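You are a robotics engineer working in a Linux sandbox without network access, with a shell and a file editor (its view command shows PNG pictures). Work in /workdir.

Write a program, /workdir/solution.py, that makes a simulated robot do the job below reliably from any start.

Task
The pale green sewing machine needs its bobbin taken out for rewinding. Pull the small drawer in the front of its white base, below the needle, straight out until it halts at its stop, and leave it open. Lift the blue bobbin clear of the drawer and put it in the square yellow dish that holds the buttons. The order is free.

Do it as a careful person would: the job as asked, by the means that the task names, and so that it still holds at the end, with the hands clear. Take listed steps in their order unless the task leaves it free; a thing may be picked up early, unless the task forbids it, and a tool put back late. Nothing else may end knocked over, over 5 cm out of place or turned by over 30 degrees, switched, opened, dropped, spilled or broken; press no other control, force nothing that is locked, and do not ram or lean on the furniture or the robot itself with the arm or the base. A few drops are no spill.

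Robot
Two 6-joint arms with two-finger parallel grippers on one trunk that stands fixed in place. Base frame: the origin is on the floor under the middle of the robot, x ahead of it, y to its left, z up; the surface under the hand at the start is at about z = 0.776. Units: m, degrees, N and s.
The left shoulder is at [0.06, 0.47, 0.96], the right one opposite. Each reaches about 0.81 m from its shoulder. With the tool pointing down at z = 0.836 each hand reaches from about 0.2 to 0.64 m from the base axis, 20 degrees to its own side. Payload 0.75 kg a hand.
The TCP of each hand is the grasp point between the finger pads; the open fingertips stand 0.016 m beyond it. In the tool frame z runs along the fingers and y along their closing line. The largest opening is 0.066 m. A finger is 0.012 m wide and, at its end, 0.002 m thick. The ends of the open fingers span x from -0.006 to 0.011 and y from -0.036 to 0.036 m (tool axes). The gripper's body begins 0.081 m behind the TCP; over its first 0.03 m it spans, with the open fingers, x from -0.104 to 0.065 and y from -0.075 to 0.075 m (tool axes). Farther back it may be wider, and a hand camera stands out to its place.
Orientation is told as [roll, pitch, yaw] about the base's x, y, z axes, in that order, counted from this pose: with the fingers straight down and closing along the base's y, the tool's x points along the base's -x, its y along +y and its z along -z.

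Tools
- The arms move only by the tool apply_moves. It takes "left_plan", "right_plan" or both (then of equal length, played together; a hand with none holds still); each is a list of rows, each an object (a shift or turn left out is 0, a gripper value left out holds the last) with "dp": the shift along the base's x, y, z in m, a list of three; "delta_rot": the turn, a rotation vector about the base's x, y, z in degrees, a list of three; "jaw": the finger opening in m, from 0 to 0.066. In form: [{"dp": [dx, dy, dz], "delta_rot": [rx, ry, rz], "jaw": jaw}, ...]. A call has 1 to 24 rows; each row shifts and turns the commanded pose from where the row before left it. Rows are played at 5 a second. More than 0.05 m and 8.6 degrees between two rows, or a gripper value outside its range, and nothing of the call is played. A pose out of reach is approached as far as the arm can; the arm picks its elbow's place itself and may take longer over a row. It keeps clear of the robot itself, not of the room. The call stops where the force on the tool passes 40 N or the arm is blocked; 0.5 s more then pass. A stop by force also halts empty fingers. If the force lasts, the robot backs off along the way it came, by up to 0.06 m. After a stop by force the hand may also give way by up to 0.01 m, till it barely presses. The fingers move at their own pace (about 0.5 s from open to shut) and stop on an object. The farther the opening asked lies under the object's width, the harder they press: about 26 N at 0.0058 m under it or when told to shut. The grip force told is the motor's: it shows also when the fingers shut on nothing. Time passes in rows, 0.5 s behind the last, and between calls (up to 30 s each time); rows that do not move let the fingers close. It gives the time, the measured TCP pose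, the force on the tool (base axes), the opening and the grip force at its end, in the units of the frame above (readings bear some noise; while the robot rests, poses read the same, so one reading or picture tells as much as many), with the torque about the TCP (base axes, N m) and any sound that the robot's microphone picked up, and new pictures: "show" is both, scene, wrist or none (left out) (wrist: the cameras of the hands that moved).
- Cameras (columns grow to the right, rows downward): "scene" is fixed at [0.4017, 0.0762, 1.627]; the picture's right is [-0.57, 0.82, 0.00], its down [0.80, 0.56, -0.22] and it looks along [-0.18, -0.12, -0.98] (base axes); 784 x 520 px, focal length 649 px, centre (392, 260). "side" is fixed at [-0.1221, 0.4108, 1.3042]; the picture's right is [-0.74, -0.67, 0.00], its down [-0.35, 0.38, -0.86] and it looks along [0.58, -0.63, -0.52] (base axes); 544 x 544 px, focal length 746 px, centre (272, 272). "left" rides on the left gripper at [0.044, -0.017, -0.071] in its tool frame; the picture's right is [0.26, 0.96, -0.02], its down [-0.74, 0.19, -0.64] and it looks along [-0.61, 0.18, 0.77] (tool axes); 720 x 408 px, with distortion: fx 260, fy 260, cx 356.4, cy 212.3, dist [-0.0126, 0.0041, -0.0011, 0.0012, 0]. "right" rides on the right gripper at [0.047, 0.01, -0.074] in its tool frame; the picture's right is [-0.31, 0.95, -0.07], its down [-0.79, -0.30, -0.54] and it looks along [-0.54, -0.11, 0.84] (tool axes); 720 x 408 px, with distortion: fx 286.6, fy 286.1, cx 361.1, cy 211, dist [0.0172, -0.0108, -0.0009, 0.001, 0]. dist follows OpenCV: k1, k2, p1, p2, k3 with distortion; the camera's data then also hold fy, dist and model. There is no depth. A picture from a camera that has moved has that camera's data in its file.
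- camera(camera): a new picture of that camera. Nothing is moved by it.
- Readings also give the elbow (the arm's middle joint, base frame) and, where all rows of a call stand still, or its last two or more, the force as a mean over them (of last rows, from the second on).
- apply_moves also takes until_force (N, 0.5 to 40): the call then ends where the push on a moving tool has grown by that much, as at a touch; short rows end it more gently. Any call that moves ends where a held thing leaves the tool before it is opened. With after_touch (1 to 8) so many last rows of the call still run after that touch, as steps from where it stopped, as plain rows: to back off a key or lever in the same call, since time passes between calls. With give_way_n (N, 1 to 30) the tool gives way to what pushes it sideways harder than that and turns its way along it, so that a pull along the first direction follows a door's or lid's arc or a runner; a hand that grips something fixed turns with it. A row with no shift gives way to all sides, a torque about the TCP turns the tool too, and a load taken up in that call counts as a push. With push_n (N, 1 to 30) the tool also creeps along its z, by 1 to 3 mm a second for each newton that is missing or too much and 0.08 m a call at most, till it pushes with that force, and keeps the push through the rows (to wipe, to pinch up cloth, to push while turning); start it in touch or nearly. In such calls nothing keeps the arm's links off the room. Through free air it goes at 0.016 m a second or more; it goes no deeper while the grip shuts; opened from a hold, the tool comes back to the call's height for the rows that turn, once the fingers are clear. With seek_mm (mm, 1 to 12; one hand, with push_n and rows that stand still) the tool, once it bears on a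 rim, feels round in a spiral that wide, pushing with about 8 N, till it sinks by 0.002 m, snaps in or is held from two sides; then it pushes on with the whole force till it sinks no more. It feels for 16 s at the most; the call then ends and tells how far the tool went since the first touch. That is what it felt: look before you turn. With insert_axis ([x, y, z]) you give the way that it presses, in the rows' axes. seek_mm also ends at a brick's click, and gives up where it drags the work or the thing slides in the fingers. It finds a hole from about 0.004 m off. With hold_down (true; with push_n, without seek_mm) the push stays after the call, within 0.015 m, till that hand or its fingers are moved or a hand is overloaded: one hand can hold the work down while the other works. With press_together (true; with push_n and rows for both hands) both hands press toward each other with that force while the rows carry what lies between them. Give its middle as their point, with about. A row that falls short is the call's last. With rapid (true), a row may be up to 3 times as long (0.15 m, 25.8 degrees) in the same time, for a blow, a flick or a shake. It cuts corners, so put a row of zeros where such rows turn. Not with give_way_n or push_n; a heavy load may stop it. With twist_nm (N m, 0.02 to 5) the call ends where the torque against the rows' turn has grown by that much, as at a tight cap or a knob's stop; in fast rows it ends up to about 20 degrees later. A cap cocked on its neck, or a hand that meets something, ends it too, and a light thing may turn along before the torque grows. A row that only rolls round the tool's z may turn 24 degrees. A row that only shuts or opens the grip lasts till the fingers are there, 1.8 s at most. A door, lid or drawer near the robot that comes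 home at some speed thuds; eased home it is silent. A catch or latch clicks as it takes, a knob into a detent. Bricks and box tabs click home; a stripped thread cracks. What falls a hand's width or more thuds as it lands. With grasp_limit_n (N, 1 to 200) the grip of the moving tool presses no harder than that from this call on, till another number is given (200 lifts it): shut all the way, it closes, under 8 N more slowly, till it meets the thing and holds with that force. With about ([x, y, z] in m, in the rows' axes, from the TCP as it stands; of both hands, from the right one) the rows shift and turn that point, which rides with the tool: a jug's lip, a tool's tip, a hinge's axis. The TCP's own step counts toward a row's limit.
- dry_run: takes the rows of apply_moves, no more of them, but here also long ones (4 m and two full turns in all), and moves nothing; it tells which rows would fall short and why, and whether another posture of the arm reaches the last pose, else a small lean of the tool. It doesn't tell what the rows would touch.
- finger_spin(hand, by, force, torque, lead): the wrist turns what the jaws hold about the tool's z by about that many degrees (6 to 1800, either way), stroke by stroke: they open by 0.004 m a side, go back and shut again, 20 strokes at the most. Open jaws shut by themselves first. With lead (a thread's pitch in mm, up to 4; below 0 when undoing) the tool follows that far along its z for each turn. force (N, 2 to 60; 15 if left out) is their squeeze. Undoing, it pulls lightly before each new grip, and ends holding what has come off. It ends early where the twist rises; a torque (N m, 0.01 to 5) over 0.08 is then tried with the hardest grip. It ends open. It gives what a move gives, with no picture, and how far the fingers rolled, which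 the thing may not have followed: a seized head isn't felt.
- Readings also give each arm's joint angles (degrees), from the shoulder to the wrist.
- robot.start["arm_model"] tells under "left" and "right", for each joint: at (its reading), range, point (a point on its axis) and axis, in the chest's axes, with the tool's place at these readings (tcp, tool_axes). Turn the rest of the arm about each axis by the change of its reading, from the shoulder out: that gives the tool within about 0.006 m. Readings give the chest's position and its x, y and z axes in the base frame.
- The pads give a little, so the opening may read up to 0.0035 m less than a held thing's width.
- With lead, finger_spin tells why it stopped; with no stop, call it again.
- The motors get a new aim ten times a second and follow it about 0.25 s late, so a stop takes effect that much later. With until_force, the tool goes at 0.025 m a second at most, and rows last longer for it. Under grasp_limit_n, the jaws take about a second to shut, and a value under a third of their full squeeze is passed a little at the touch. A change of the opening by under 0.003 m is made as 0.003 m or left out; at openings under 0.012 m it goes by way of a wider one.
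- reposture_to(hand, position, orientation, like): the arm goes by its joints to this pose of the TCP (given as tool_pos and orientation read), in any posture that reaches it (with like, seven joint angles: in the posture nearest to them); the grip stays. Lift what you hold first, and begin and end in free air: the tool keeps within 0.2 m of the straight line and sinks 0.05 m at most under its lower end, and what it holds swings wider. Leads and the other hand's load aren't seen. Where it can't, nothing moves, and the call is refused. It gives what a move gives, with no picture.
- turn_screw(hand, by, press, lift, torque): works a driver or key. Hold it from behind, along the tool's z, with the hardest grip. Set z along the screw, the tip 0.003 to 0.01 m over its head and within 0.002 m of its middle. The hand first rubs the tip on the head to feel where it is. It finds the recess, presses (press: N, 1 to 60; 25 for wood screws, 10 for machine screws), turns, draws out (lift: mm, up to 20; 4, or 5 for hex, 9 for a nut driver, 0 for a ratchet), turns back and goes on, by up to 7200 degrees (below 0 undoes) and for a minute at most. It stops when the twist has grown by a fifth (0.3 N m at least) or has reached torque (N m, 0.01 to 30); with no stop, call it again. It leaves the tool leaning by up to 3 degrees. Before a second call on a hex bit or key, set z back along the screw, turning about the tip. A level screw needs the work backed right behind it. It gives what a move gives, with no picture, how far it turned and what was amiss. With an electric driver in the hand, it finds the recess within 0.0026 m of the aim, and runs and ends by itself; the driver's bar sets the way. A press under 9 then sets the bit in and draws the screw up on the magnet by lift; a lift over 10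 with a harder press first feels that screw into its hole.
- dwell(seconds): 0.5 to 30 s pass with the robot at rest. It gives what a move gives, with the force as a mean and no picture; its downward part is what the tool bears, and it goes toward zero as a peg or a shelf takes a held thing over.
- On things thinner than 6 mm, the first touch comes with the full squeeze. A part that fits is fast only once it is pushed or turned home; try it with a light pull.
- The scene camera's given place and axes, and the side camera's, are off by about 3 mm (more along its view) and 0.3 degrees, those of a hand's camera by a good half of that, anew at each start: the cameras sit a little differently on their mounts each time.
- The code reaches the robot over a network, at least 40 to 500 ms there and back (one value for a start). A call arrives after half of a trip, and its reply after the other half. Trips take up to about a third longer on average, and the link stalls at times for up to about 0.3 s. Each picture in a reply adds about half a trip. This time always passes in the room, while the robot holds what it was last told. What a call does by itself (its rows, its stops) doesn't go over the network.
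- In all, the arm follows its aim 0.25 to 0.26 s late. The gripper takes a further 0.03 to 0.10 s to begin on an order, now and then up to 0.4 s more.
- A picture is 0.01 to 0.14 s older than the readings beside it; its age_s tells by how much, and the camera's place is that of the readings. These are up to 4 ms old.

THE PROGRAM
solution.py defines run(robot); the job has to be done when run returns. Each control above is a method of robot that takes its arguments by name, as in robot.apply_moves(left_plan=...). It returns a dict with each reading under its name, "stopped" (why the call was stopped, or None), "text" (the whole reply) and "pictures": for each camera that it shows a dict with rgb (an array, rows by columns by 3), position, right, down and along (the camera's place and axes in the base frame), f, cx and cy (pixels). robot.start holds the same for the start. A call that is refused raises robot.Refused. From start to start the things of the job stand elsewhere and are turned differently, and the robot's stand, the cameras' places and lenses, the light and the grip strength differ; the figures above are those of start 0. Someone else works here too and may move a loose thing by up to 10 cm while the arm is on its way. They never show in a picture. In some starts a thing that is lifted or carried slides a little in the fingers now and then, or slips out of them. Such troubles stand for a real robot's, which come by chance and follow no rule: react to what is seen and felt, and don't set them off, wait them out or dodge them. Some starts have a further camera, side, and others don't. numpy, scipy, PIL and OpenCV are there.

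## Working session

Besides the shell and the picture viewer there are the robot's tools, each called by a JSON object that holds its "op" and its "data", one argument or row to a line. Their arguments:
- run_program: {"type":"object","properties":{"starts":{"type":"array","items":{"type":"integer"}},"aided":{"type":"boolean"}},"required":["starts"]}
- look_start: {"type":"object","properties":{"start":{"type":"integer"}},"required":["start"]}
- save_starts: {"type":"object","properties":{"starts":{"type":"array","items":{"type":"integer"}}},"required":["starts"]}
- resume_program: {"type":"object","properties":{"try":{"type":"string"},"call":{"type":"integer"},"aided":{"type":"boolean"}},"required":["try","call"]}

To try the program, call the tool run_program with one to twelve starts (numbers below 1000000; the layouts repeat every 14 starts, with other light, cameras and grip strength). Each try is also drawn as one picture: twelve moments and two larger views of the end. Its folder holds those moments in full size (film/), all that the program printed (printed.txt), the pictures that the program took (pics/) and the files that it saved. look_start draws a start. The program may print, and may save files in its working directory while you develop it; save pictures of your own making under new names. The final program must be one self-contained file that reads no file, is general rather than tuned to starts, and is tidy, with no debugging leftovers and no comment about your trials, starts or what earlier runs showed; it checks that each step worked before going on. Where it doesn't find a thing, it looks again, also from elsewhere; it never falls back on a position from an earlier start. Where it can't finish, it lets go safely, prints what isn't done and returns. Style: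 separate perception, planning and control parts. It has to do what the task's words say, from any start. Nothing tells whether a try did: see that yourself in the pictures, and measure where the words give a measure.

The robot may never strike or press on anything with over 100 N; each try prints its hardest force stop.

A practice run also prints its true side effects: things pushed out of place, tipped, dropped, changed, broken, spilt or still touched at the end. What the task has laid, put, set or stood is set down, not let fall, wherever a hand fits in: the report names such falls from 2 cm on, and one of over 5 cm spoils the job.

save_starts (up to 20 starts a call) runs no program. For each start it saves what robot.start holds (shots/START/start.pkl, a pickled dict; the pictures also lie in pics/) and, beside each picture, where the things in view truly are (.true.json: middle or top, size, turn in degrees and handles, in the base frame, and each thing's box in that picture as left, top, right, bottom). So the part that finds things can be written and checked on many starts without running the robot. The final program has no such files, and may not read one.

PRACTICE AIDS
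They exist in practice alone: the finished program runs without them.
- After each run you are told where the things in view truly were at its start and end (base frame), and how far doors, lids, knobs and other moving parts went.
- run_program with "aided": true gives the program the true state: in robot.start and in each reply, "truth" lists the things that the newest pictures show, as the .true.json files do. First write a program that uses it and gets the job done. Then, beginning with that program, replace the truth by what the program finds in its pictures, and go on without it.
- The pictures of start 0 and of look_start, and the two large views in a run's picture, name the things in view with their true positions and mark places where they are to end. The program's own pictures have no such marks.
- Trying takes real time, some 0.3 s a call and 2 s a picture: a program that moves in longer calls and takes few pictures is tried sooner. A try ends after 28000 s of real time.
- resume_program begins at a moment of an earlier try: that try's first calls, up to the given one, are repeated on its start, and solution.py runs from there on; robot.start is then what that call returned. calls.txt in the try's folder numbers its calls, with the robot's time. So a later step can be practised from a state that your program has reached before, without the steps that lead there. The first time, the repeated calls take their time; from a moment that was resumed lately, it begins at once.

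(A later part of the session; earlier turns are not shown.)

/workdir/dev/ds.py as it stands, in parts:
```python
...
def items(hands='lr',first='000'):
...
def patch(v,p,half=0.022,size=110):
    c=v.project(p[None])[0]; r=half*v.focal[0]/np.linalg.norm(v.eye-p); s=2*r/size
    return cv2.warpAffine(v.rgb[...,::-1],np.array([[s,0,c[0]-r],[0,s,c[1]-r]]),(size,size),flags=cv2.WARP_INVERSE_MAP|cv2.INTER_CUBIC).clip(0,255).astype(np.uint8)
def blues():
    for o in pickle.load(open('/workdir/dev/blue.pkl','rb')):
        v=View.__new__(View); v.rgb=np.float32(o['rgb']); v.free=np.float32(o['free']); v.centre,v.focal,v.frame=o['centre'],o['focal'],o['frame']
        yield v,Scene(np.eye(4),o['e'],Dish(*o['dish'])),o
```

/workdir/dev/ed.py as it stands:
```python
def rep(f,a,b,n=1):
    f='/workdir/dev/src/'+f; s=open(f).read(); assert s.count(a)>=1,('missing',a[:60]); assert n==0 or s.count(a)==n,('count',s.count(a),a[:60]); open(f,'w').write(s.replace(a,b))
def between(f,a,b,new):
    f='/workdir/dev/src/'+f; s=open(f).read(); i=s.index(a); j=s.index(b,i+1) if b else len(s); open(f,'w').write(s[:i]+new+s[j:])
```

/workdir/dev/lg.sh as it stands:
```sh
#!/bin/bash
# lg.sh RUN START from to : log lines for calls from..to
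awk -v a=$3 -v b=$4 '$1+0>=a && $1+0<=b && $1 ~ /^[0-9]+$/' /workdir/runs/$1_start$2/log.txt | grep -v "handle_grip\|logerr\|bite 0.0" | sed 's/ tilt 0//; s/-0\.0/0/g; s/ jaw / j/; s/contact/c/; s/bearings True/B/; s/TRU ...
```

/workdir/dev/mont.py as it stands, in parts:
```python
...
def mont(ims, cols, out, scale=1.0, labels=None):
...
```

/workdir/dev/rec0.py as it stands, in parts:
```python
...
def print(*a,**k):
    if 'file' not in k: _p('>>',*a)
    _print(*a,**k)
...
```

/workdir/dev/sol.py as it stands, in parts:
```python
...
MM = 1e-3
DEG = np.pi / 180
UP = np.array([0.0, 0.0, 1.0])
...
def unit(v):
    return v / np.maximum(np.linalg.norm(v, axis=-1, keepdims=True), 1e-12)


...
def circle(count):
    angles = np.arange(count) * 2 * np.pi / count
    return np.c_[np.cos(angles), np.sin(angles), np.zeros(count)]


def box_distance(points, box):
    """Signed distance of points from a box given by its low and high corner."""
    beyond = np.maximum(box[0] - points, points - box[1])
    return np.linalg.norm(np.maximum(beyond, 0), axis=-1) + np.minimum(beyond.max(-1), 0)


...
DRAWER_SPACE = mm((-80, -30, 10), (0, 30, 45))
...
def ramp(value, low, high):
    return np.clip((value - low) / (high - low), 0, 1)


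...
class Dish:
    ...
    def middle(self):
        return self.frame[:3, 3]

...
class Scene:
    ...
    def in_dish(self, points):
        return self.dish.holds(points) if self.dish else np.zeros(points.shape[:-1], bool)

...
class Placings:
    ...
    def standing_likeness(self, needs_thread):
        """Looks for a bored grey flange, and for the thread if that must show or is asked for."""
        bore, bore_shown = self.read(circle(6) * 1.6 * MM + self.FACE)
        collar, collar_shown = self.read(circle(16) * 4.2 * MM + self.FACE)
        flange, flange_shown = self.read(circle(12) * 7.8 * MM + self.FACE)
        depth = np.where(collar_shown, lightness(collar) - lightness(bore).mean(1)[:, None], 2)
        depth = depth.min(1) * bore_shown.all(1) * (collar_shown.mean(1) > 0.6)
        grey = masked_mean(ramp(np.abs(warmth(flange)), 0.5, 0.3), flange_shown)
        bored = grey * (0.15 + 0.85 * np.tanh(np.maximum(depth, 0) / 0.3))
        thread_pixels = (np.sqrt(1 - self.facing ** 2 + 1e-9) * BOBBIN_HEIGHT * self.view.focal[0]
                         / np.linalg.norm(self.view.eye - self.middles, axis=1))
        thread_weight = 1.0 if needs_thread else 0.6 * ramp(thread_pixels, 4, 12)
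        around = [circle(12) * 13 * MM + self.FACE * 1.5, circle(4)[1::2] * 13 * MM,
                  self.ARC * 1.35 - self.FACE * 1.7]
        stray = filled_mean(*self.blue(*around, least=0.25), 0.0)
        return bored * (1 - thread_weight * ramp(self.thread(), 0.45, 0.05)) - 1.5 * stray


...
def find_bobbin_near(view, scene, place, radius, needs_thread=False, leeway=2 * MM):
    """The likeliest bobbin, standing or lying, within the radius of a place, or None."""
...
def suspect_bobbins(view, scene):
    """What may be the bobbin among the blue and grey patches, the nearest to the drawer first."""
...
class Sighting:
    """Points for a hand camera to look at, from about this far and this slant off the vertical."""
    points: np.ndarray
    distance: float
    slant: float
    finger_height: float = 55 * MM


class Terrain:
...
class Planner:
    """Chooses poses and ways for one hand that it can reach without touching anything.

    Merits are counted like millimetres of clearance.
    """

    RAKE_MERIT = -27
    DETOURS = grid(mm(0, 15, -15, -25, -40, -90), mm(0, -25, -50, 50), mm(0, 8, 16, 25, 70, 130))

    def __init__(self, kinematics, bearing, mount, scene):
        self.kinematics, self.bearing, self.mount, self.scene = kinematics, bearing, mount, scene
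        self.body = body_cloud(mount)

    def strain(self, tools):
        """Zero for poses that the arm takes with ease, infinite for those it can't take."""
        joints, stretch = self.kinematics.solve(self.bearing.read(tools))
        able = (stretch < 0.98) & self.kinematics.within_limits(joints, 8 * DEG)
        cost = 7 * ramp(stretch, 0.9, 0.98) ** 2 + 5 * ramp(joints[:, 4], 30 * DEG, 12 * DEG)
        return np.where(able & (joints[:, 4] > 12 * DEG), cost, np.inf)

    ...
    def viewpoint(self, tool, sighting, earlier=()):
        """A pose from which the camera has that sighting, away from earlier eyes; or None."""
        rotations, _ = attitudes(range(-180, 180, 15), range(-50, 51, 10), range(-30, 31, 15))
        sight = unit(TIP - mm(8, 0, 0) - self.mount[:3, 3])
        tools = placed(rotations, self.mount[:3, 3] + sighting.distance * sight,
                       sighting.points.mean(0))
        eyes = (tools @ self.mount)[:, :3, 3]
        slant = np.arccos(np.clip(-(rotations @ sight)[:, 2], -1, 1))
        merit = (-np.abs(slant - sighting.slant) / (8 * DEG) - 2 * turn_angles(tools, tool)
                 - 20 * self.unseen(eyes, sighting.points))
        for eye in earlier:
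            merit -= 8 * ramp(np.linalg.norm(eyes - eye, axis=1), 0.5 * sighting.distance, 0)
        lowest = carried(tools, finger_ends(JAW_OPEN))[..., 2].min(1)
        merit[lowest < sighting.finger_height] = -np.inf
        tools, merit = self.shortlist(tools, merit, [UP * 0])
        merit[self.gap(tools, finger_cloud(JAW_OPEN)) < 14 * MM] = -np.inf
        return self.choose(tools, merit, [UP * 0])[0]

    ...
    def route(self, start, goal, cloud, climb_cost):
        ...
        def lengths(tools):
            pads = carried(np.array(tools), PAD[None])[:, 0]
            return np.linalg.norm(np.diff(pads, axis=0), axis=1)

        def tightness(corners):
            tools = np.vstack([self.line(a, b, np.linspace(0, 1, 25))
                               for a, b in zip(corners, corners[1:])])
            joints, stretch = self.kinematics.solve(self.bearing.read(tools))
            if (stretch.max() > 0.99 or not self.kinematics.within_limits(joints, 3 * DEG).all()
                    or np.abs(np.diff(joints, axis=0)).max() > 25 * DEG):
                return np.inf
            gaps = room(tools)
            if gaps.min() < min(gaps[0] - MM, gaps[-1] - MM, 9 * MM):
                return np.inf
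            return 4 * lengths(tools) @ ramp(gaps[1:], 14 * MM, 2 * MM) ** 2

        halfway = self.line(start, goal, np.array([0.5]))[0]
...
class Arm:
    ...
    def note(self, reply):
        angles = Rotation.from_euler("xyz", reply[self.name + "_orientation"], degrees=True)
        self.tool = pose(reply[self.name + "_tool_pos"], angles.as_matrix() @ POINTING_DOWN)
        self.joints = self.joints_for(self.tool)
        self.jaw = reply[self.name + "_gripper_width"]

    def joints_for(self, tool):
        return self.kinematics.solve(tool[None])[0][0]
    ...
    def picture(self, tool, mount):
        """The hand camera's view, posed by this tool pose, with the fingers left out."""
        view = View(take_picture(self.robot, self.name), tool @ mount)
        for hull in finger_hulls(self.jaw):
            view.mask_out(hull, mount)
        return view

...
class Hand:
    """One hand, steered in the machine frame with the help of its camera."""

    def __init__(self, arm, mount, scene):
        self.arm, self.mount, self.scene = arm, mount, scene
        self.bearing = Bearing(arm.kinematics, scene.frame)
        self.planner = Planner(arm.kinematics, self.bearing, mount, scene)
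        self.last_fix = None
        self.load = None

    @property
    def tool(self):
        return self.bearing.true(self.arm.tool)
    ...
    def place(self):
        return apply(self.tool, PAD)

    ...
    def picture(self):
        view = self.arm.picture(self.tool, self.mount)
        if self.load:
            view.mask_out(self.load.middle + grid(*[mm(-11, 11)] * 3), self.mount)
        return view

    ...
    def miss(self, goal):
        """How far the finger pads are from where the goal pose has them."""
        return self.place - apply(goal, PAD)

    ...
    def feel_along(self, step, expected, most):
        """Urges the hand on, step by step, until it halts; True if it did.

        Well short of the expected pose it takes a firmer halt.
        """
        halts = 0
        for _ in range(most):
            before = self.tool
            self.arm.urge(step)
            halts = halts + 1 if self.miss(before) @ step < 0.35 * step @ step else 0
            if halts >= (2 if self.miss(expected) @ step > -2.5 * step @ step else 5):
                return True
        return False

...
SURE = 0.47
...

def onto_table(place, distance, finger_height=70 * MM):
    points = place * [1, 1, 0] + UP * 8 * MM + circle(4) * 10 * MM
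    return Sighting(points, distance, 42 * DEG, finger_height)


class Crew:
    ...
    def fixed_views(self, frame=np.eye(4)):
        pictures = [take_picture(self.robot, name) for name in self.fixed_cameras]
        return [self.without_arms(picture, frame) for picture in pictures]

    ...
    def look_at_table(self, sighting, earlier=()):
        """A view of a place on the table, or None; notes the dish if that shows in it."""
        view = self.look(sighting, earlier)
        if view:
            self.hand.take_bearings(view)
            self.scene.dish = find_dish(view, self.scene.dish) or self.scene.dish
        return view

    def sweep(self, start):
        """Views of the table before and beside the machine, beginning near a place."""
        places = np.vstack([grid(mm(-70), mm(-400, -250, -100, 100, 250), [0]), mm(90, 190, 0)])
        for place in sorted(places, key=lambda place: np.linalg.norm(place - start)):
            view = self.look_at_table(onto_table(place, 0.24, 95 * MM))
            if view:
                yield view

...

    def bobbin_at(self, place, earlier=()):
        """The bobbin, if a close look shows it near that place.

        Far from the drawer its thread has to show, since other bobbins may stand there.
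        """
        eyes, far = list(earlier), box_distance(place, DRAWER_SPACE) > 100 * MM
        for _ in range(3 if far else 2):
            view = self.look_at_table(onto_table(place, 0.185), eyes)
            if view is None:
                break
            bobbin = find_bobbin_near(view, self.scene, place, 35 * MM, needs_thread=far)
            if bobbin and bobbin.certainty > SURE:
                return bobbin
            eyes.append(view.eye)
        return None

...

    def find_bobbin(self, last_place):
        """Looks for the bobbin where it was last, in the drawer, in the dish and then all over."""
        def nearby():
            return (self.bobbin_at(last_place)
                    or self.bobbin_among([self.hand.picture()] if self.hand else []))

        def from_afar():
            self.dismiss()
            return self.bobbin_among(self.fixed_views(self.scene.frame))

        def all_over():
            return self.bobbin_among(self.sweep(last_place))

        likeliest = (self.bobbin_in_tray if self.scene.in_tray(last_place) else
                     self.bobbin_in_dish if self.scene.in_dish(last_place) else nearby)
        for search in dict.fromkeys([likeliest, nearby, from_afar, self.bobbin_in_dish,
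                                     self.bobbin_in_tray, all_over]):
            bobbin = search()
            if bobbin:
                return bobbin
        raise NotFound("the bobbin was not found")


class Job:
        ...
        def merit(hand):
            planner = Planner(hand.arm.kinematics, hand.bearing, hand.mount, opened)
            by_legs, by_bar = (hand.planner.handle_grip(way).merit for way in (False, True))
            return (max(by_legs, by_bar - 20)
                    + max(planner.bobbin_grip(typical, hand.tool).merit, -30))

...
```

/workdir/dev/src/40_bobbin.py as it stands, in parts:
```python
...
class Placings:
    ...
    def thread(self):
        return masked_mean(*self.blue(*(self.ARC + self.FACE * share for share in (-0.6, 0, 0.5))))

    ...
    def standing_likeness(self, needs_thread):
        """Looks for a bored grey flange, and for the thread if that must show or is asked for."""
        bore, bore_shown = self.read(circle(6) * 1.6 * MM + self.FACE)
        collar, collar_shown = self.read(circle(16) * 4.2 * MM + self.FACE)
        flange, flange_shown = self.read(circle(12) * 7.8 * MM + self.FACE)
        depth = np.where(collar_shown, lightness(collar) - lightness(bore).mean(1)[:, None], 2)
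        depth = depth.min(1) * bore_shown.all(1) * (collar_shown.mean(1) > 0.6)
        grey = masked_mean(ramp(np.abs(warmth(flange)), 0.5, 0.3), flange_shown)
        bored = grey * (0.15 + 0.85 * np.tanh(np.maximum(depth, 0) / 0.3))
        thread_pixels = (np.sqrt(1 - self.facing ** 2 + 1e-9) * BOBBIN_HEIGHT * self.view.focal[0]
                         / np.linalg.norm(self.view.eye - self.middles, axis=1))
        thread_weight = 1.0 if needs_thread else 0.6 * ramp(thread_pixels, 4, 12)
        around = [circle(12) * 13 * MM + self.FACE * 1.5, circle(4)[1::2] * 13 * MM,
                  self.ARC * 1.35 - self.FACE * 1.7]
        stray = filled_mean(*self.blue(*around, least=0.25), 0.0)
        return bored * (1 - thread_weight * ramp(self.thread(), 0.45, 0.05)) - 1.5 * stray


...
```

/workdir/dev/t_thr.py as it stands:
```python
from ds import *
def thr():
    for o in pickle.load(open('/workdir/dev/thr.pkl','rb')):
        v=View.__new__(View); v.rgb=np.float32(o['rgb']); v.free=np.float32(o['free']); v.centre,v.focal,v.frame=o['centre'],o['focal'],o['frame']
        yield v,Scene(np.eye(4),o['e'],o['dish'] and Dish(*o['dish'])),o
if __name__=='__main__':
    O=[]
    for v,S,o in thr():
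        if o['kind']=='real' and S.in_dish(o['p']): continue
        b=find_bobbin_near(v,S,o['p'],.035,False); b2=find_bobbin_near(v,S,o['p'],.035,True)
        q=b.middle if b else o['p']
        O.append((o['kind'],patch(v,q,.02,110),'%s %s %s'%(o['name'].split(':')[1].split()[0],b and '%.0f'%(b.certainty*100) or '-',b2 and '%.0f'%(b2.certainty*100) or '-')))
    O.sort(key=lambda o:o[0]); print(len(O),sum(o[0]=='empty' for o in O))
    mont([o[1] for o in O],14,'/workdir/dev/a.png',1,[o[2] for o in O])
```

```bash
cd /workdir/runs/024_start314 && awk '{printf "%s:%s:%s  ", $1, $2, substr($4,1,3)}' calls.txt; echo; ls pics | grep png | tr '\n' ' '; cd /workdir; dev/lg.sh 025 314 8 113 | grep -v "creep\|picture" | cut -c1-110 | head -120
```

```text
1:2.1:app  2:3.4:rep  3:5.4:app  4:7.4:rep  5:7.5:cam  6:7.6:cam  7:8.6:cam  8:8.7:cam  9:18.8:app  10:23.8:app  11:23.9:cam  12:29.7:app  13:33.9:app  14:34.0:cam  15:37.1:app  16:37.2:cam  17:39.9:app  18:41.5:app  19:45.5:app  20:46.5:app  21:47.5:app  22:48.4:app  23:49.4:app  24:50.4:app  25:51.8:app  26:53.8:app  27:56.6:app  28:59.6:app  29:65.2:app  30:67.1:app  31:67.2:cam  32:70.0:app  33:70.1:cam  34:81.3:app  35:86.7:app  36:88.5:app  37:91.1:app  38:91.2:cam  39:94.0:app  40:94.1:cam  41:96.7:app  42:98.6:app  43:100.6:app  44:102.6:app  45:102.7:cam  46:104.9:app  47:106.9:app  48:109.2:app  49:110.6:app  50:112.0:app  51:113.4:app  52:115.2:app  53:117.5:app  54:119.7:app  55:121.1:app  56:122.5:app  57:125.5:app  58:131.5:app  59:136.9:app  60:138.4:app  61:138.5:cam  62:150.4:app  63:151.4:app  64:154.4:app  65:154.4:cam  66:157.3:app  67:159.2:app  68:161.2:app  69:163.2:app  70:163.3:cam  71:165.9:app  72:167.9:app  73:169.8:app  74:171.8:app  75:171.9:cam  76:174.1:app  77:176.1:app  78:178.5:app  79:179.8:app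  80:181.2:app  81:183.2:app  82:184.6:app  83:187.2:app  84:189.5:app  85:195.9:app  86:197.7:app  87:197.8:cam  88:200.8:app  89:204.2:app  90:205.2:app  91:206.1:app  92:207.1:app  93:208.1:app  94:209.1:app  95:210.0:app  96:211.4:app  97:212.8:app  98:214.0:app  99:217.4:app  100:222.9:app  101:223.8:app  102:223.9:cam  103:231.3:app  104:231.4:cam  105:233.6:app  106:234.8:app  107:237.0:app  108:237.8:rep  109:244.3:app  110:249.7:app  111:250.9:app  112:251.0:cam  113:254.1:app  114:254.2:cam  115:256.9:app  116:258.9:app  117:260.4:app  118:262.4:app  119:263.4:app  120:264.4:app  121:265.3:app  122:266.7:app  123:268.1:app  124:271.5:app  125:272.3:rep  126:277.1:app  127:281.1:app  128:281.1:cam  129:283.3:app  130:284.5:app  131:286.9:app  132:287.7:rep  133:294.2:app  134:299.6:app  135:300.8:app  136:301.0:cam  137:304.1:app  138:304.2:cam  139:306.9:app  140:308.9:app  141:310.9:app  142:312.9:app  143:314.4:app  144:316.4:app  145:317.4:app  146:318.4:app  147:319.4:app  148:320.8:app  149:322.6:app  150:325.3:app  151:328.1:app  152:333.6:app  153:334.6:app  154:334.6:cam  155:337.4:app  156:337.5:cam  157:340.4:app  158:343.9:app  159:346.5:rep  
000_left.png 000_right.png 000_scene.png 000_side.png 006_scene.png 007_side.png 008_scene.png 009_side.png 013_right.png 018_right.png 021_right.png 040_right.png 042_right.png 049_right.png 052_right.png 058_right.png 079_right.png 084_right.png 090_right.png 096_right.png 110_right.png 128_right.png 130_right.png 140_right.png 142_right.png 158_right.png 167_right.png 169_right.png 187_right.png 189_right.png  8 dish ('(-104.5 -220.6 -0.3)', '(-104.5 -220.6 3.2)', 'c1.00') T (-102.7 -220.9 10.0)
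 8 dish None T (-102.7 -220.9 10.0)
 8 == open_drawer
 8 bobbin_grip L h-15 p30 r-4 j26.2 merit -21.6
 8 bobbin_grip R h15 p30 r4 j26.2 merit -9.5
 10 go r (-67.9 -5.1 112.5) h-45 p-20 r30 miss (-1.3 0.9 -0.7) j65.9 
 11 B q -1.00 ext 0.0 T 0.0 jump (-0.7 -3.6 -3.2) (-0.4 0.6 -0.3)
 12 go r (-78.7 -3.9 103.1) h-20 p15 r19 miss (-1.6 0.4 -2.4) j62.0 
 13 go r (-37.5 -0.1 65.6) h-0 p45 r6 miss (-1.2 -0.1 -1.1) j62.0 
 14 B q -1.00 ext 0.2 T 0.0 jump (0.8 2.1 3.5) (0.2 -1.7 -1.2)
 15 go r (-25.5 -0.1 38.6) h-0 p45 r6 miss (-0.1 -1.6 -1.5) j62.0 
 16 go r (-25.5 -0.1 38.6) h-0 p45 r6 miss (-0.9 0.3 -1.5) j62.0 
 17 go r (-25.5 -0.1 38.6) h-0 p45 r6 miss (-0.6 0.0 -1.2) j62.0 
 18 B q -1.00 ext 0.1 T 0.0 jump (0.8 -0.7 -0.2) (0.2 0.9 0.3)
 19 go r (-17.5 -0.1 20.6) h-0 p45 r6 miss (1.3 -0.8 -1.0) j62.0 
 20 go r (-17.5 -0.1 20.6) h-0 p45 r6 miss (-1.6 2.5 -0.4) j62.0 
 21 go r (-17.5 -0.1 20.6) h-0 p45 r6 miss (-1.0 0.6 -1.7) j62.0 
 22 go r (-17.5 -0.1 20.6) h-0 p45 r6 miss (-0.1 -1.1 -1.9) j62.0 
 23 shut () -> 44.0 33.4 (-18.5 0.3 18.7)
 24 go r (-69.5 0.3 18.7) h0 p45 r6 miss (-0.2 0.2 -1.0) j43.3 c
 25 urge (-1.6 0.0 0.0) -> (-71.8 0.6 17.8) (12.7 22.0 -4.3)
 26 urge (-1.6 0.0 0.0) -> (-73.1 0.2 17.8) (13.0 22.3 -3.6)
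 27 urge (-1.6 0.0 0.0) -> (-74.4 0.6 17.8) (15.0 22.6 -3.6)
 28 urge (-1.6 0.0 0.0) -> (-74.4 0.6 17.8) (15.5 25.1 -5.6)
 29 urge (-1.6 0.0 0.0) -> (-74.6 0.5 17.8) (18.4 27.5 -6.7)
 31 open_by (0.012,) -> 55.2 0.1 (-74.7 0.5 17.7)
 32 go r (-80.7 0.5 42.7) h-0 p45 r7 miss (-1.1 -0.2 -1.5) j55.2 c
 33 go r (-81.7 0.3 75.9) h-0 p45 r7 miss (-0.1 0.3 -1.3) j55.2 c
 35 go r (-46.0 0.7 78.9) h-75 p-30 r30 miss (0.7 -1.2 -1.7) j65.9 
 36 B q -1.00 ext 54.9 T 55.0 jump (-4.2 -1.2 -1.7) (-0.4 1.2 1.0)
 36 == fetch_bobbin
 37 go r (-46.0 0.7 78.9) h-75 p-30 r30 miss (-0.7 -1.6 -3.9) j65.9 
 38 B q -1.00 ext 54.9 T 55.0 jump (0.1 0.1 0.2) (0.0 0 0.0)
 38 bobbin (-23.5 11.0 21.0) up c0.84 T (-24.0 10.9 21.0)
 38 bobbin_grip L h-15 p30 r-8 j30.0 merit -27.3
 38 bobbin_grip R h30 p35 r12 j26.2 merit -20.7
 38 bobbin_grip R h30 p35 r12 j26.2 merit -20.7
 40 go r (-63.5 11.0 81.0) h30 p35 r12 miss (-0.6 0 -1.9) j26.0 
 41 go r (-23.5 11.0 73.0) h30 p35 r12 miss (-1.3 -1.4 -0.9) j26.0 
 42 B q -1.00 ext 55.0 T 55.0 jump (0.8 -0.3 0.5) (0.0 -0.4 -0.5)
 42 bobbin (-24.1 10.6 21.0) up c1.00 T (-24.0 10.9 21.0)
 43 go r (-24.1 10.6 52.0) h30 p35 r12 miss (-1.2 -0.2 -2.6) j26.0 
 44 go r (-24.1 10.6 52.0) h30 p35 r12 miss (2.8 1.4 4.2) j26.0 
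 45 go r (-24.1 10.6 52.0) h30 p35 r12 miss (-0.5 0.7 -1.2) j26.0 
 46 go r (-24.1 10.6 52.0) h30 p35 r12 miss (-1.3 -1.1 -2.1) j26.0 
 47 B q -1.00 ext 55.1 T 55.0 jump (0.2 -0.1 -0.5) (0.1 0 0.0)
 47 bobbin (-24.4 10.6 21.0) up c1.00 T (-24.0 10.9 21.0)
 48 go r (-24.4 10.6 40.0) h30 p35 r12 miss (0.1 -0.6 -1.9) j26.0 
 49 go r (-24.4 10.6 40.0) h30 p35 r12 miss (0 -0.7 -2.6) j26.0 
 50 go r (-24.4 10.6 40.0) h30 p35 r12 miss (-0.8 -1.3 -1.1) j26.0 
 51 go r (-24.4 10.6 40.0) h30 p35 r12 miss (1.4 1.9 4.4) j26.0 
 52 B q -1.00 ext 55.2 T 55.0 jump (-0.3 0.1 0) (0 0.0 0.0)
 52 bobbin (-24.5 10.1 21.0) up c1.00 T (-24.0 10.9 21.0)
 53 go r (-24.5 10.1 39.0) h30 p35 r12 miss (-0.8 -1.5 -2.9) j26.0 
 54 go r (-24.5 10.1 39.0) h30 p35 r12 miss (-0.4 -0.6 -2.1) j26.0 
 55 go r (-24.5 10.1 39.0) h30 p35 r12 miss (-0.4 -0.2 -0.9) j26.0 
 56 go r (-24.5 10.1 31.5) h30 p35 r12 miss (-0.4 -0.4 0.6) j26.0 c
 57 descended (-24.5 10.1 28.0) miss (-1.1 -0.7 -0.9)
 58 shut (7,) -> 19.0 5.9 (-25.4 8.7 25.8)
 58 bite 4.3
 59 go r (-23.7 3.6 27.3) h30 p35 r12 miss (0.1 0.6 0.2) j19.0 c
 60 go r (-21.9 -1.4 28.8) h30 p35 r12 miss (-0.2 0.1 -0.1) j19.0 c
 62 open_by (0.007,) -> 26.0 0.0 (-21.7 -1.3 28.9)
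 63 go r (-21.7 -1.3 60.4) h30 p35 r12 miss (1.9 0 1.8) j26.0 c
 63 == fetch_bobbin
 64 go r (-44.8 -1.3 78.2) h30 p35 r12 miss (1.2 0.2 0) j65.9 
 66 go r (-46.0 0.7 78.9) h-75 p-30 r30 miss (0.2 -0.3 1.1) j65.9 
 67 B q -1.00 ext 54.9 T 55.0 jump (-0.8 0.2 0.1) (-0.1 0.5 0.4)
 67 bobbin (-18.9 3.6 21.0) up c0.84 T (-19.0 3.9 21.0)
 67 bobbin_grip L h-22 p30 r0 j26.2 merit -21.5
 67 bobbin_grip R h22 p30 r4 j28.2 merit -11.1
 67 bobbin_grip R h22 p30 r4 j28.2 merit -11.1
 68 go r (-71.7 0.7 88.1) h-75 p-30 r30 miss (-0.5 -0.9 0.9) j33.0 
 70 go r (-43.9 3.6 77.3) h22 p30 r4 miss (-0.3 -0.2 1.0) j27.2 
 71 go r (-18.9 3.6 69.3) h22 p30 r4 miss (-0.4 0.2 0.5) j27.2 
 72 B q -1.00 ext 54.9 T 55.0 jump (2.4 -1.2 0.9) (0.1 -0.8 -0.7)
 72 bobbin (-19.4 3.2 21.0) up c1.00 T (-19.0 3.9 21.0)
 73 go r (-19.4 3.2 48.3) h22 p30 r4 miss (0.3 -0.4 1.5) j27.2 
 74 B q -1.00 ext 55.0 T 55.0 jump (-0.1 0.3 -0.1) (0.0 0.0 0.0)
 74 bobbin (-19.7 3.2 21.0) up c1.00 T (-19.0 3.9 21.0)
 75 go r (-19.7 3.2 36.3) h22 p30 r4 miss (0.3 -0.1 2.4) j27.2 
 76 go r (-19.7 3.2 36.3) h22 p30 r4 miss (-0.1 -0.2 -2.2) j27.2 
 77 go r (-19.7 3.2 36.3) h22 p30 r4 miss (0.3 1.6 3.7) j27.2 
 78 go r (-19.7 3.2 36.3) h22 p30 r4 miss (1.5 -0.5 1.3) j27.2 
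 79 B q -1.00 ext 55.1 T 55.0 jump (-0.5 -0.1 -0.1) (0 0 0.0)
 79 bobbin (-20.1 3.0 21.0) up c1.00 T (-19.0 3.9 21.0)
 80 go r (-20.1 3.0 35.3) h22 p30 r4 miss (0.2 0.5 2.2) j27.2 
 81 go r (-20.1 3.0 35.3) h22 p30 r4 miss (-1.1 0.1 -2.6) j27.2 
 82 go r (-20.1 3.0 35.3) h22 p30 r4 miss (1.6 -0.1 3.8) j27.2 
 83 go r (-20.1 3.0 35.3) h22 p30 r4 miss (-1.4 -1.2 -5.8) j27.2 
 84 go r (-20.1 3.0 27.8) h22 p30 r4 miss (-0.9 0.6 -1.0) j27.2 c
 86 descended (-20.1 3.0 24.3) miss (0.4 -1.1 -0.3)
 87 shut (7,) -> 19.0 8.6 (-18.5 2.0 23.5)
 87 bite 8.2
 88 shut () -> 18.6 28.6 (-18.5 1.7 23.5)
 89 go r (-18.5 1.7 37.5) h22 p30 r4 miss (-1.1 0.1 -2.2) j18.6 c
 90 go r (-18.5 1.7 48.3) h22 p30 r4 miss (1.4 0.4 3.8) j18.6 
 90 == deliver_bobbin
 92 go r (-88.5 -169.7 49.8) h50 p20 r4 miss (-0.1 -0.1 0.2) j18.6 
 93 go r (-103.5 -219.7 49.8) h50 p20 r4 miss (1.1 -0.6 0.3) j18.6 
 94 dish ('(-101.9 -221.6 0)', '(-101.9 -221.6 3.5)', 'c0.47') T (-102.7 -220.9 10.0)
 95 go r (-101.9 -220.3 49.8) h50 p20 r4 miss (-1.1 -0.5 0.3) j18.6 
 96 go r (-101.9 -220.3 20.1) h50 p20 r4 miss (-2.1 -1.1 0.8) j18.6 c
 97 urge (0 0 -2.5) -> (-103.9 -221.2 18.5) (-2.2 -1.0 5.5)
 98 urge (0 0 -2.5) -> (-103.4 -221.0 15.5) (-1.3 -0.4 5.6)
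 99 urge (0 0 -2.5) -> (-103.1 -220.7 13.9) (-2.3 -0.7 6.6)
100 urge (0 0 -2.5) -> (-102.5 -220.4 13.9) (-5.2 -2.1 8.9)
101 urge (0 0 -2.5) -> (-101.1 -219.6 13.9) (-3.2 -1.7 12.0)
104 open_by (0.007,) -> 25.6 0.0 (-100.9 -219.5 14.1)
105 go r (-100.9 -219.5 58.0) h50 p21 r4 miss (0.0 -0.2 0.6) j25.6 c
105 == fetch_bobbin
106 go r (-127.3 -233.6 62.2) h45 p-10 r0 miss (-1.2 0.6 0.5) j65.7 
107 bearings False q -1.00 ext 55.1 T 54.6 jump (0.0 0.0 0.0) (0.0 0.0 0.0)
107 dish ('(-103.4 -216.5 -0.3)', '(-100.7 -237.3 3.2)', 'c0.77') T (-100.7 -219.9 10.0)
107 bobbin (-103.7 -215.7 9.3) up c0.79 T (-100.7 -218.9 10.0)
107 == finish
109 go r (-46.0 0.7 78.9) h-75 p-30 r30 miss (0.3 0.1 0) j65.7 
110 B q -1.00 ext 54.6 T 54.6 jump (-2.2 0.7 -0.3) (-0.1 0.8 0.7)
111 go r (-47.9 1.6 88.1) h-74 p-30 r29 miss (-0.9 -0.2 -1.5) j65.7 c
112 urge (-220.4 0.0 129.3) -> (-263.5 9.2 233.5) (8.5 15.1 -0.2)
```

```bash
cd /workdir/dev && cat ed.py && cp -r src src_bak8 && python - <<'E'
from ed import *
import inspect
rep('src/40_bobbin.py','''        thread_weight = 1.0 if needs_thread else 0.6 * ramp(thread_pixels, 4, 12)
''','''        thread = self.thread()
        bare = np.maximum(0.6 * ramp(thread_pixels, 4, 12) * ramp(thread, 0.45, 0.05),
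                          needs_thread * ramp(thread, 0.22, 0.05))
''')
E
```

```text
def rep(f,a,b,n=1):
    f='/workdir/dev/src/'+f; s=open(f).read(); assert s.count(a)>=1,('missing',a[:60]); assert n==0 or s.count(a)==n,('count',s.count(a),a[:60]); open(f,'w').write(s.replace(a,b))
def between(f,a,b,new):
    f='/workdir/dev/src/'+f; s=open(f).read(); i=s.index(a); j=s.index(b,i+1) if b else len(s); open(f,'w').write(s[:i]+new+s[j:])Traceback (most recent call last):
  File "<stdin>", line 3, in <module>
  File "/workdir/dev/ed.py", line 2, in rep
    f='/workdir/dev/src/'+f; s=open(f).read(); assert s.count(a)>=1,('missing',a[:60]); assert n==0 or s.count(a)==n,('count',s.count(a),a[:60]); open(f,'w').write(s.replace(a,b))
                               ~~~~^^^
FileNotFoundError: [Errno 2] No such file or directory: '/workdir/dev/src/src/40_bobbin.py'
```

```bash
cd /workdir/dev && python - <<'E'
from ed import *
rep('40_bobbin.py','''        thread_weight = 1.0 if needs_thread else 0.6 * ramp(thread_pixels, 4, 12)
''','''        thread = self.thread()
        unwound = np.maximum(0.6 * ramp(thread_pixels, 4, 12) * ramp(thread, 0.45, 0.05),
                             needs_thread * ramp(thread, 0.22, 0.05))
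''')
rep('40_bobbin.py','''bored * (1 - thread_weight * ramp(self.thread(), 0.45, 0.05)) - 1.5 * stray''','''bored * (1 - unwound) - 1.5 * stray''')
rep('60_plan.py','''        merit[lowest < sighting.finger_height] = -np.inf''','''        merit[(lowest < sighting.finger_height) | (slant < sighting.least_slant)] = -np.inf''')
rep('60_plan.py','''    finger_height: float = 55 * MM
''','''    finger_height: float = 55 * MM
    least_slant: float = 0.0
''')
rep('60_plan.py','''        cost = 7 * ramp(stretch, 0.9, 0.98) ** 2 + 5 * ramp(joints[:, 4], 30 * DEG, 12 * DEG)
''','''        cost = (7 * ramp(stretch, 0.9, 0.98) ** 2 + 6 * ramp(stretch, self.EASY_STRETCH, 0.98)
                + 5 * ramp(joints[:, 4], 30 * DEG, 12 * DEG))
''')
rep('60_plan.py','''    RAKE_MERIT = -27
''','''    RAKE_MERIT = -27
    EASY_STRETCH = 0.965  # in a straighter arm, the joints' friction reads as a great force
''')
rep('60_plan.py','''            return 4 * lengths(tools) @ ramp(gaps[1:], 14 * MM, 2 * MM) ** 2
''','''            overstretch = max(stretch.max() - max(stretch[0], stretch[-1], self.EASY_STRETCH), 0)
            return 4 * lengths(tools) @ ramp(gaps[1:], 14 * MM, 2 * MM) ** 2 + 20 * overstretch
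''')
rep('70_arm.py','''        self.jaw = reply[self.name + "_gripper_width"]
''','''        self.jaw = reply[self.name + "_gripper_width"]
        self.force = np.linalg.norm(reply[self.name + "_ft_force"])
''')
rep('70_arm.py','''        Well short of the expected pose it takes a firmer halt.
''','''        Well short of the expected pose it takes a firmer halt, unless the force is high already.
''')
rep('70_arm.py','''            if halts >= (2 if self.miss(expected) @ step > -2.5 * step @ step else 5):
                return True
''','''            near = self.miss(expected) @ step > -2.5 * step @ step
            if halts >= (1 if self.arm.force > self.HIGH_FORCE else 2 if near else 5):
                return True
''')
rep('70_arm.py','''    """One hand, steered in the machine frame with the help of its camera."""
''','''    """One hand, steered in the machine frame with the help of its camera."""

    HIGH_FORCE = 34
''')
rep('80_job.py','''def onto_table(place, distance, finger_height=70 * MM):
    points = place * [1, 1, 0] + UP * 8 * MM + circle(4) * 10 * MM
    return Sighting(points, distance, 42 * DEG, finger_height)''','''def onto_table(place, distance, finger_height=70 * MM, least_slant=0.0):
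    points = place * [1, 1, 0] + UP * 8 * MM + circle(4) * 10 * MM
    return Sighting(points, distance, 42 * DEG, finger_height, least_slant)''')
between('80_job.py','    def bobbin_at(','    def find_bobbin(','''    def bobbin_at(self, place, last_place, earlier=()):
        """The bobbin, if a close look shows it near that place.

        Far from the drawer and from its last place its thread has to show, since other
        bobbins may stand there.
        """
        far = min(box_distance(place, DRAWER_SPACE), np.linalg.norm(place - last_place)) > 100 * MM
        eyes, sighting = list(earlier), onto_table(place, 0.185, least_slant=far * 33 * DEG)
        for _ in range(3 if far else 2):
            view = self.look_at_table(sighting, eyes)
            if view is None:
                break
            bobbin = find_bobbin_near(view, self.scene, place, 35 * MM, needs_thread=far)
            if bobbin and bobbin.certainty > SURE:
                return bobbin
            eyes.append(view.eye)
        return None

    def bobbin_among(self, views, last_place):
        """The first suspect in these views that turns out to be the bobbin, or None."""
        cleared = []
        for view in views:
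            for suspect in suspect_bobbins(view, self.scene)[:3]:
                if all(np.linalg.norm(suspect.middle - place) > 25 * MM for place in cleared):
                    cleared.append(suspect.middle)
                    bobbin = self.bobbin_at(suspect.middle, last_place, [view.eye])
                    if bobbin:
                        return bobbin
        return None

''')
rep('80_job.py','''            return (self.bobbin_at(last_place)
                    or self.bobbin_among([self.hand.picture()] if self.hand else []))''','''            return (self.bobbin_at(last_place, last_place)
                    or self.bobbin_among([self.hand.picture()] if self.hand else [], last_place))''')
rep('80_job.py','self.bobbin_among(self.fixed_views(self.scene.frame))','self.bobbin_among(self.fixed_views(self.scene.frame), last_place)')
rep('80_job.py','self.bobbin_among(self.sweep(last_place))','self.bobbin_among(self.sweep(last_place), last_place)')
E
./build.sh dev/rec0.py; awk 'length>100' sol.py; cat > tmp.py <<'E'
from t_thr import *
r={'empty':[],'real':[]}
for v,S,o in thr():
    if o['kind']=='real' and S.in_dish(o['p']): continue
    b=find_bobbin_near(v,S,o['p'],.035,True); sl=np.degrees(np.arccos(unit(v.eye-o['p'])[2]))
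    r[o['kind']].append((sl,bool(b and b.certainty>SURE)))
for k,a in r.items(): a=np.array(a); print(k,len(a),a[:,1].sum(),'slanted',(a[:,0]>33).sum(),a[a[:,0]>33,1].sum())
E
python tmp.py; python t_blue.py
```

```text
empty 27 0.0 slanted 16 0.0
real 61 38.0 slanted 20 20.0
49
```

View /workdir/dev/a.png

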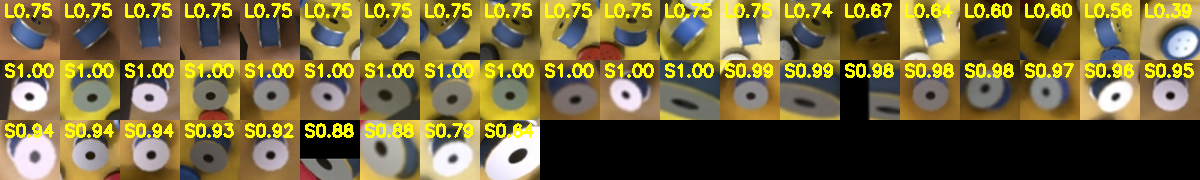

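```bash
cd /workdir/dev && cat > tmp.py <<'E'
from t_thr import *
R=[]
for v,S,o in blues():
    b=find_bobbin_near(v,S,o['p'],.035,True)
    if b and (b.middle[1]<-.38 or b.certainty<.8 and b.upright): R.append((patch(v,b.middle,.04,160),'%s %.2f'%(o['name'],b.certainty))); print(o['name'],b.middle.round(3),b.upright,round(b.certainty,2))
print(sum(o['p'][1]<-.38 for v,S,o in blues()))
mont([r[0] for r in R],8,'/workdir/dev/a.png',1,[r[1] for r in R])
E
python tmp.py
```

```text
10:10 64 [-0.094 -0.236  0.009] True 0.35
10:3 79 [-0.067 -0.099  0.009] True 0.69
10:3 82 [-0.067 -0.099  0.009] True 0.65
10:3 82 [-0.067 -0.099  0.009] True 0.65
10:3 95 [-0.067 -0.099  0.009] True 0.63
10:3 107 [-0.07  -0.099  0.009] True 0.79
13:5 164 [-0.085 -0.267  0.009] True 0.7
14:16 70 [-0.101 -0.094  0.009] True 0.5
14:16 72 [-0.101 -0.093  0.009] True 0.79
14:16 72 [-0.101 -0.093  0.009] True 0.8
14:20 94 [-0.098 -0.217  0.009] True 0.51
15:111 136 [-0.096 -0.17   0.009] True 0.56
28
```

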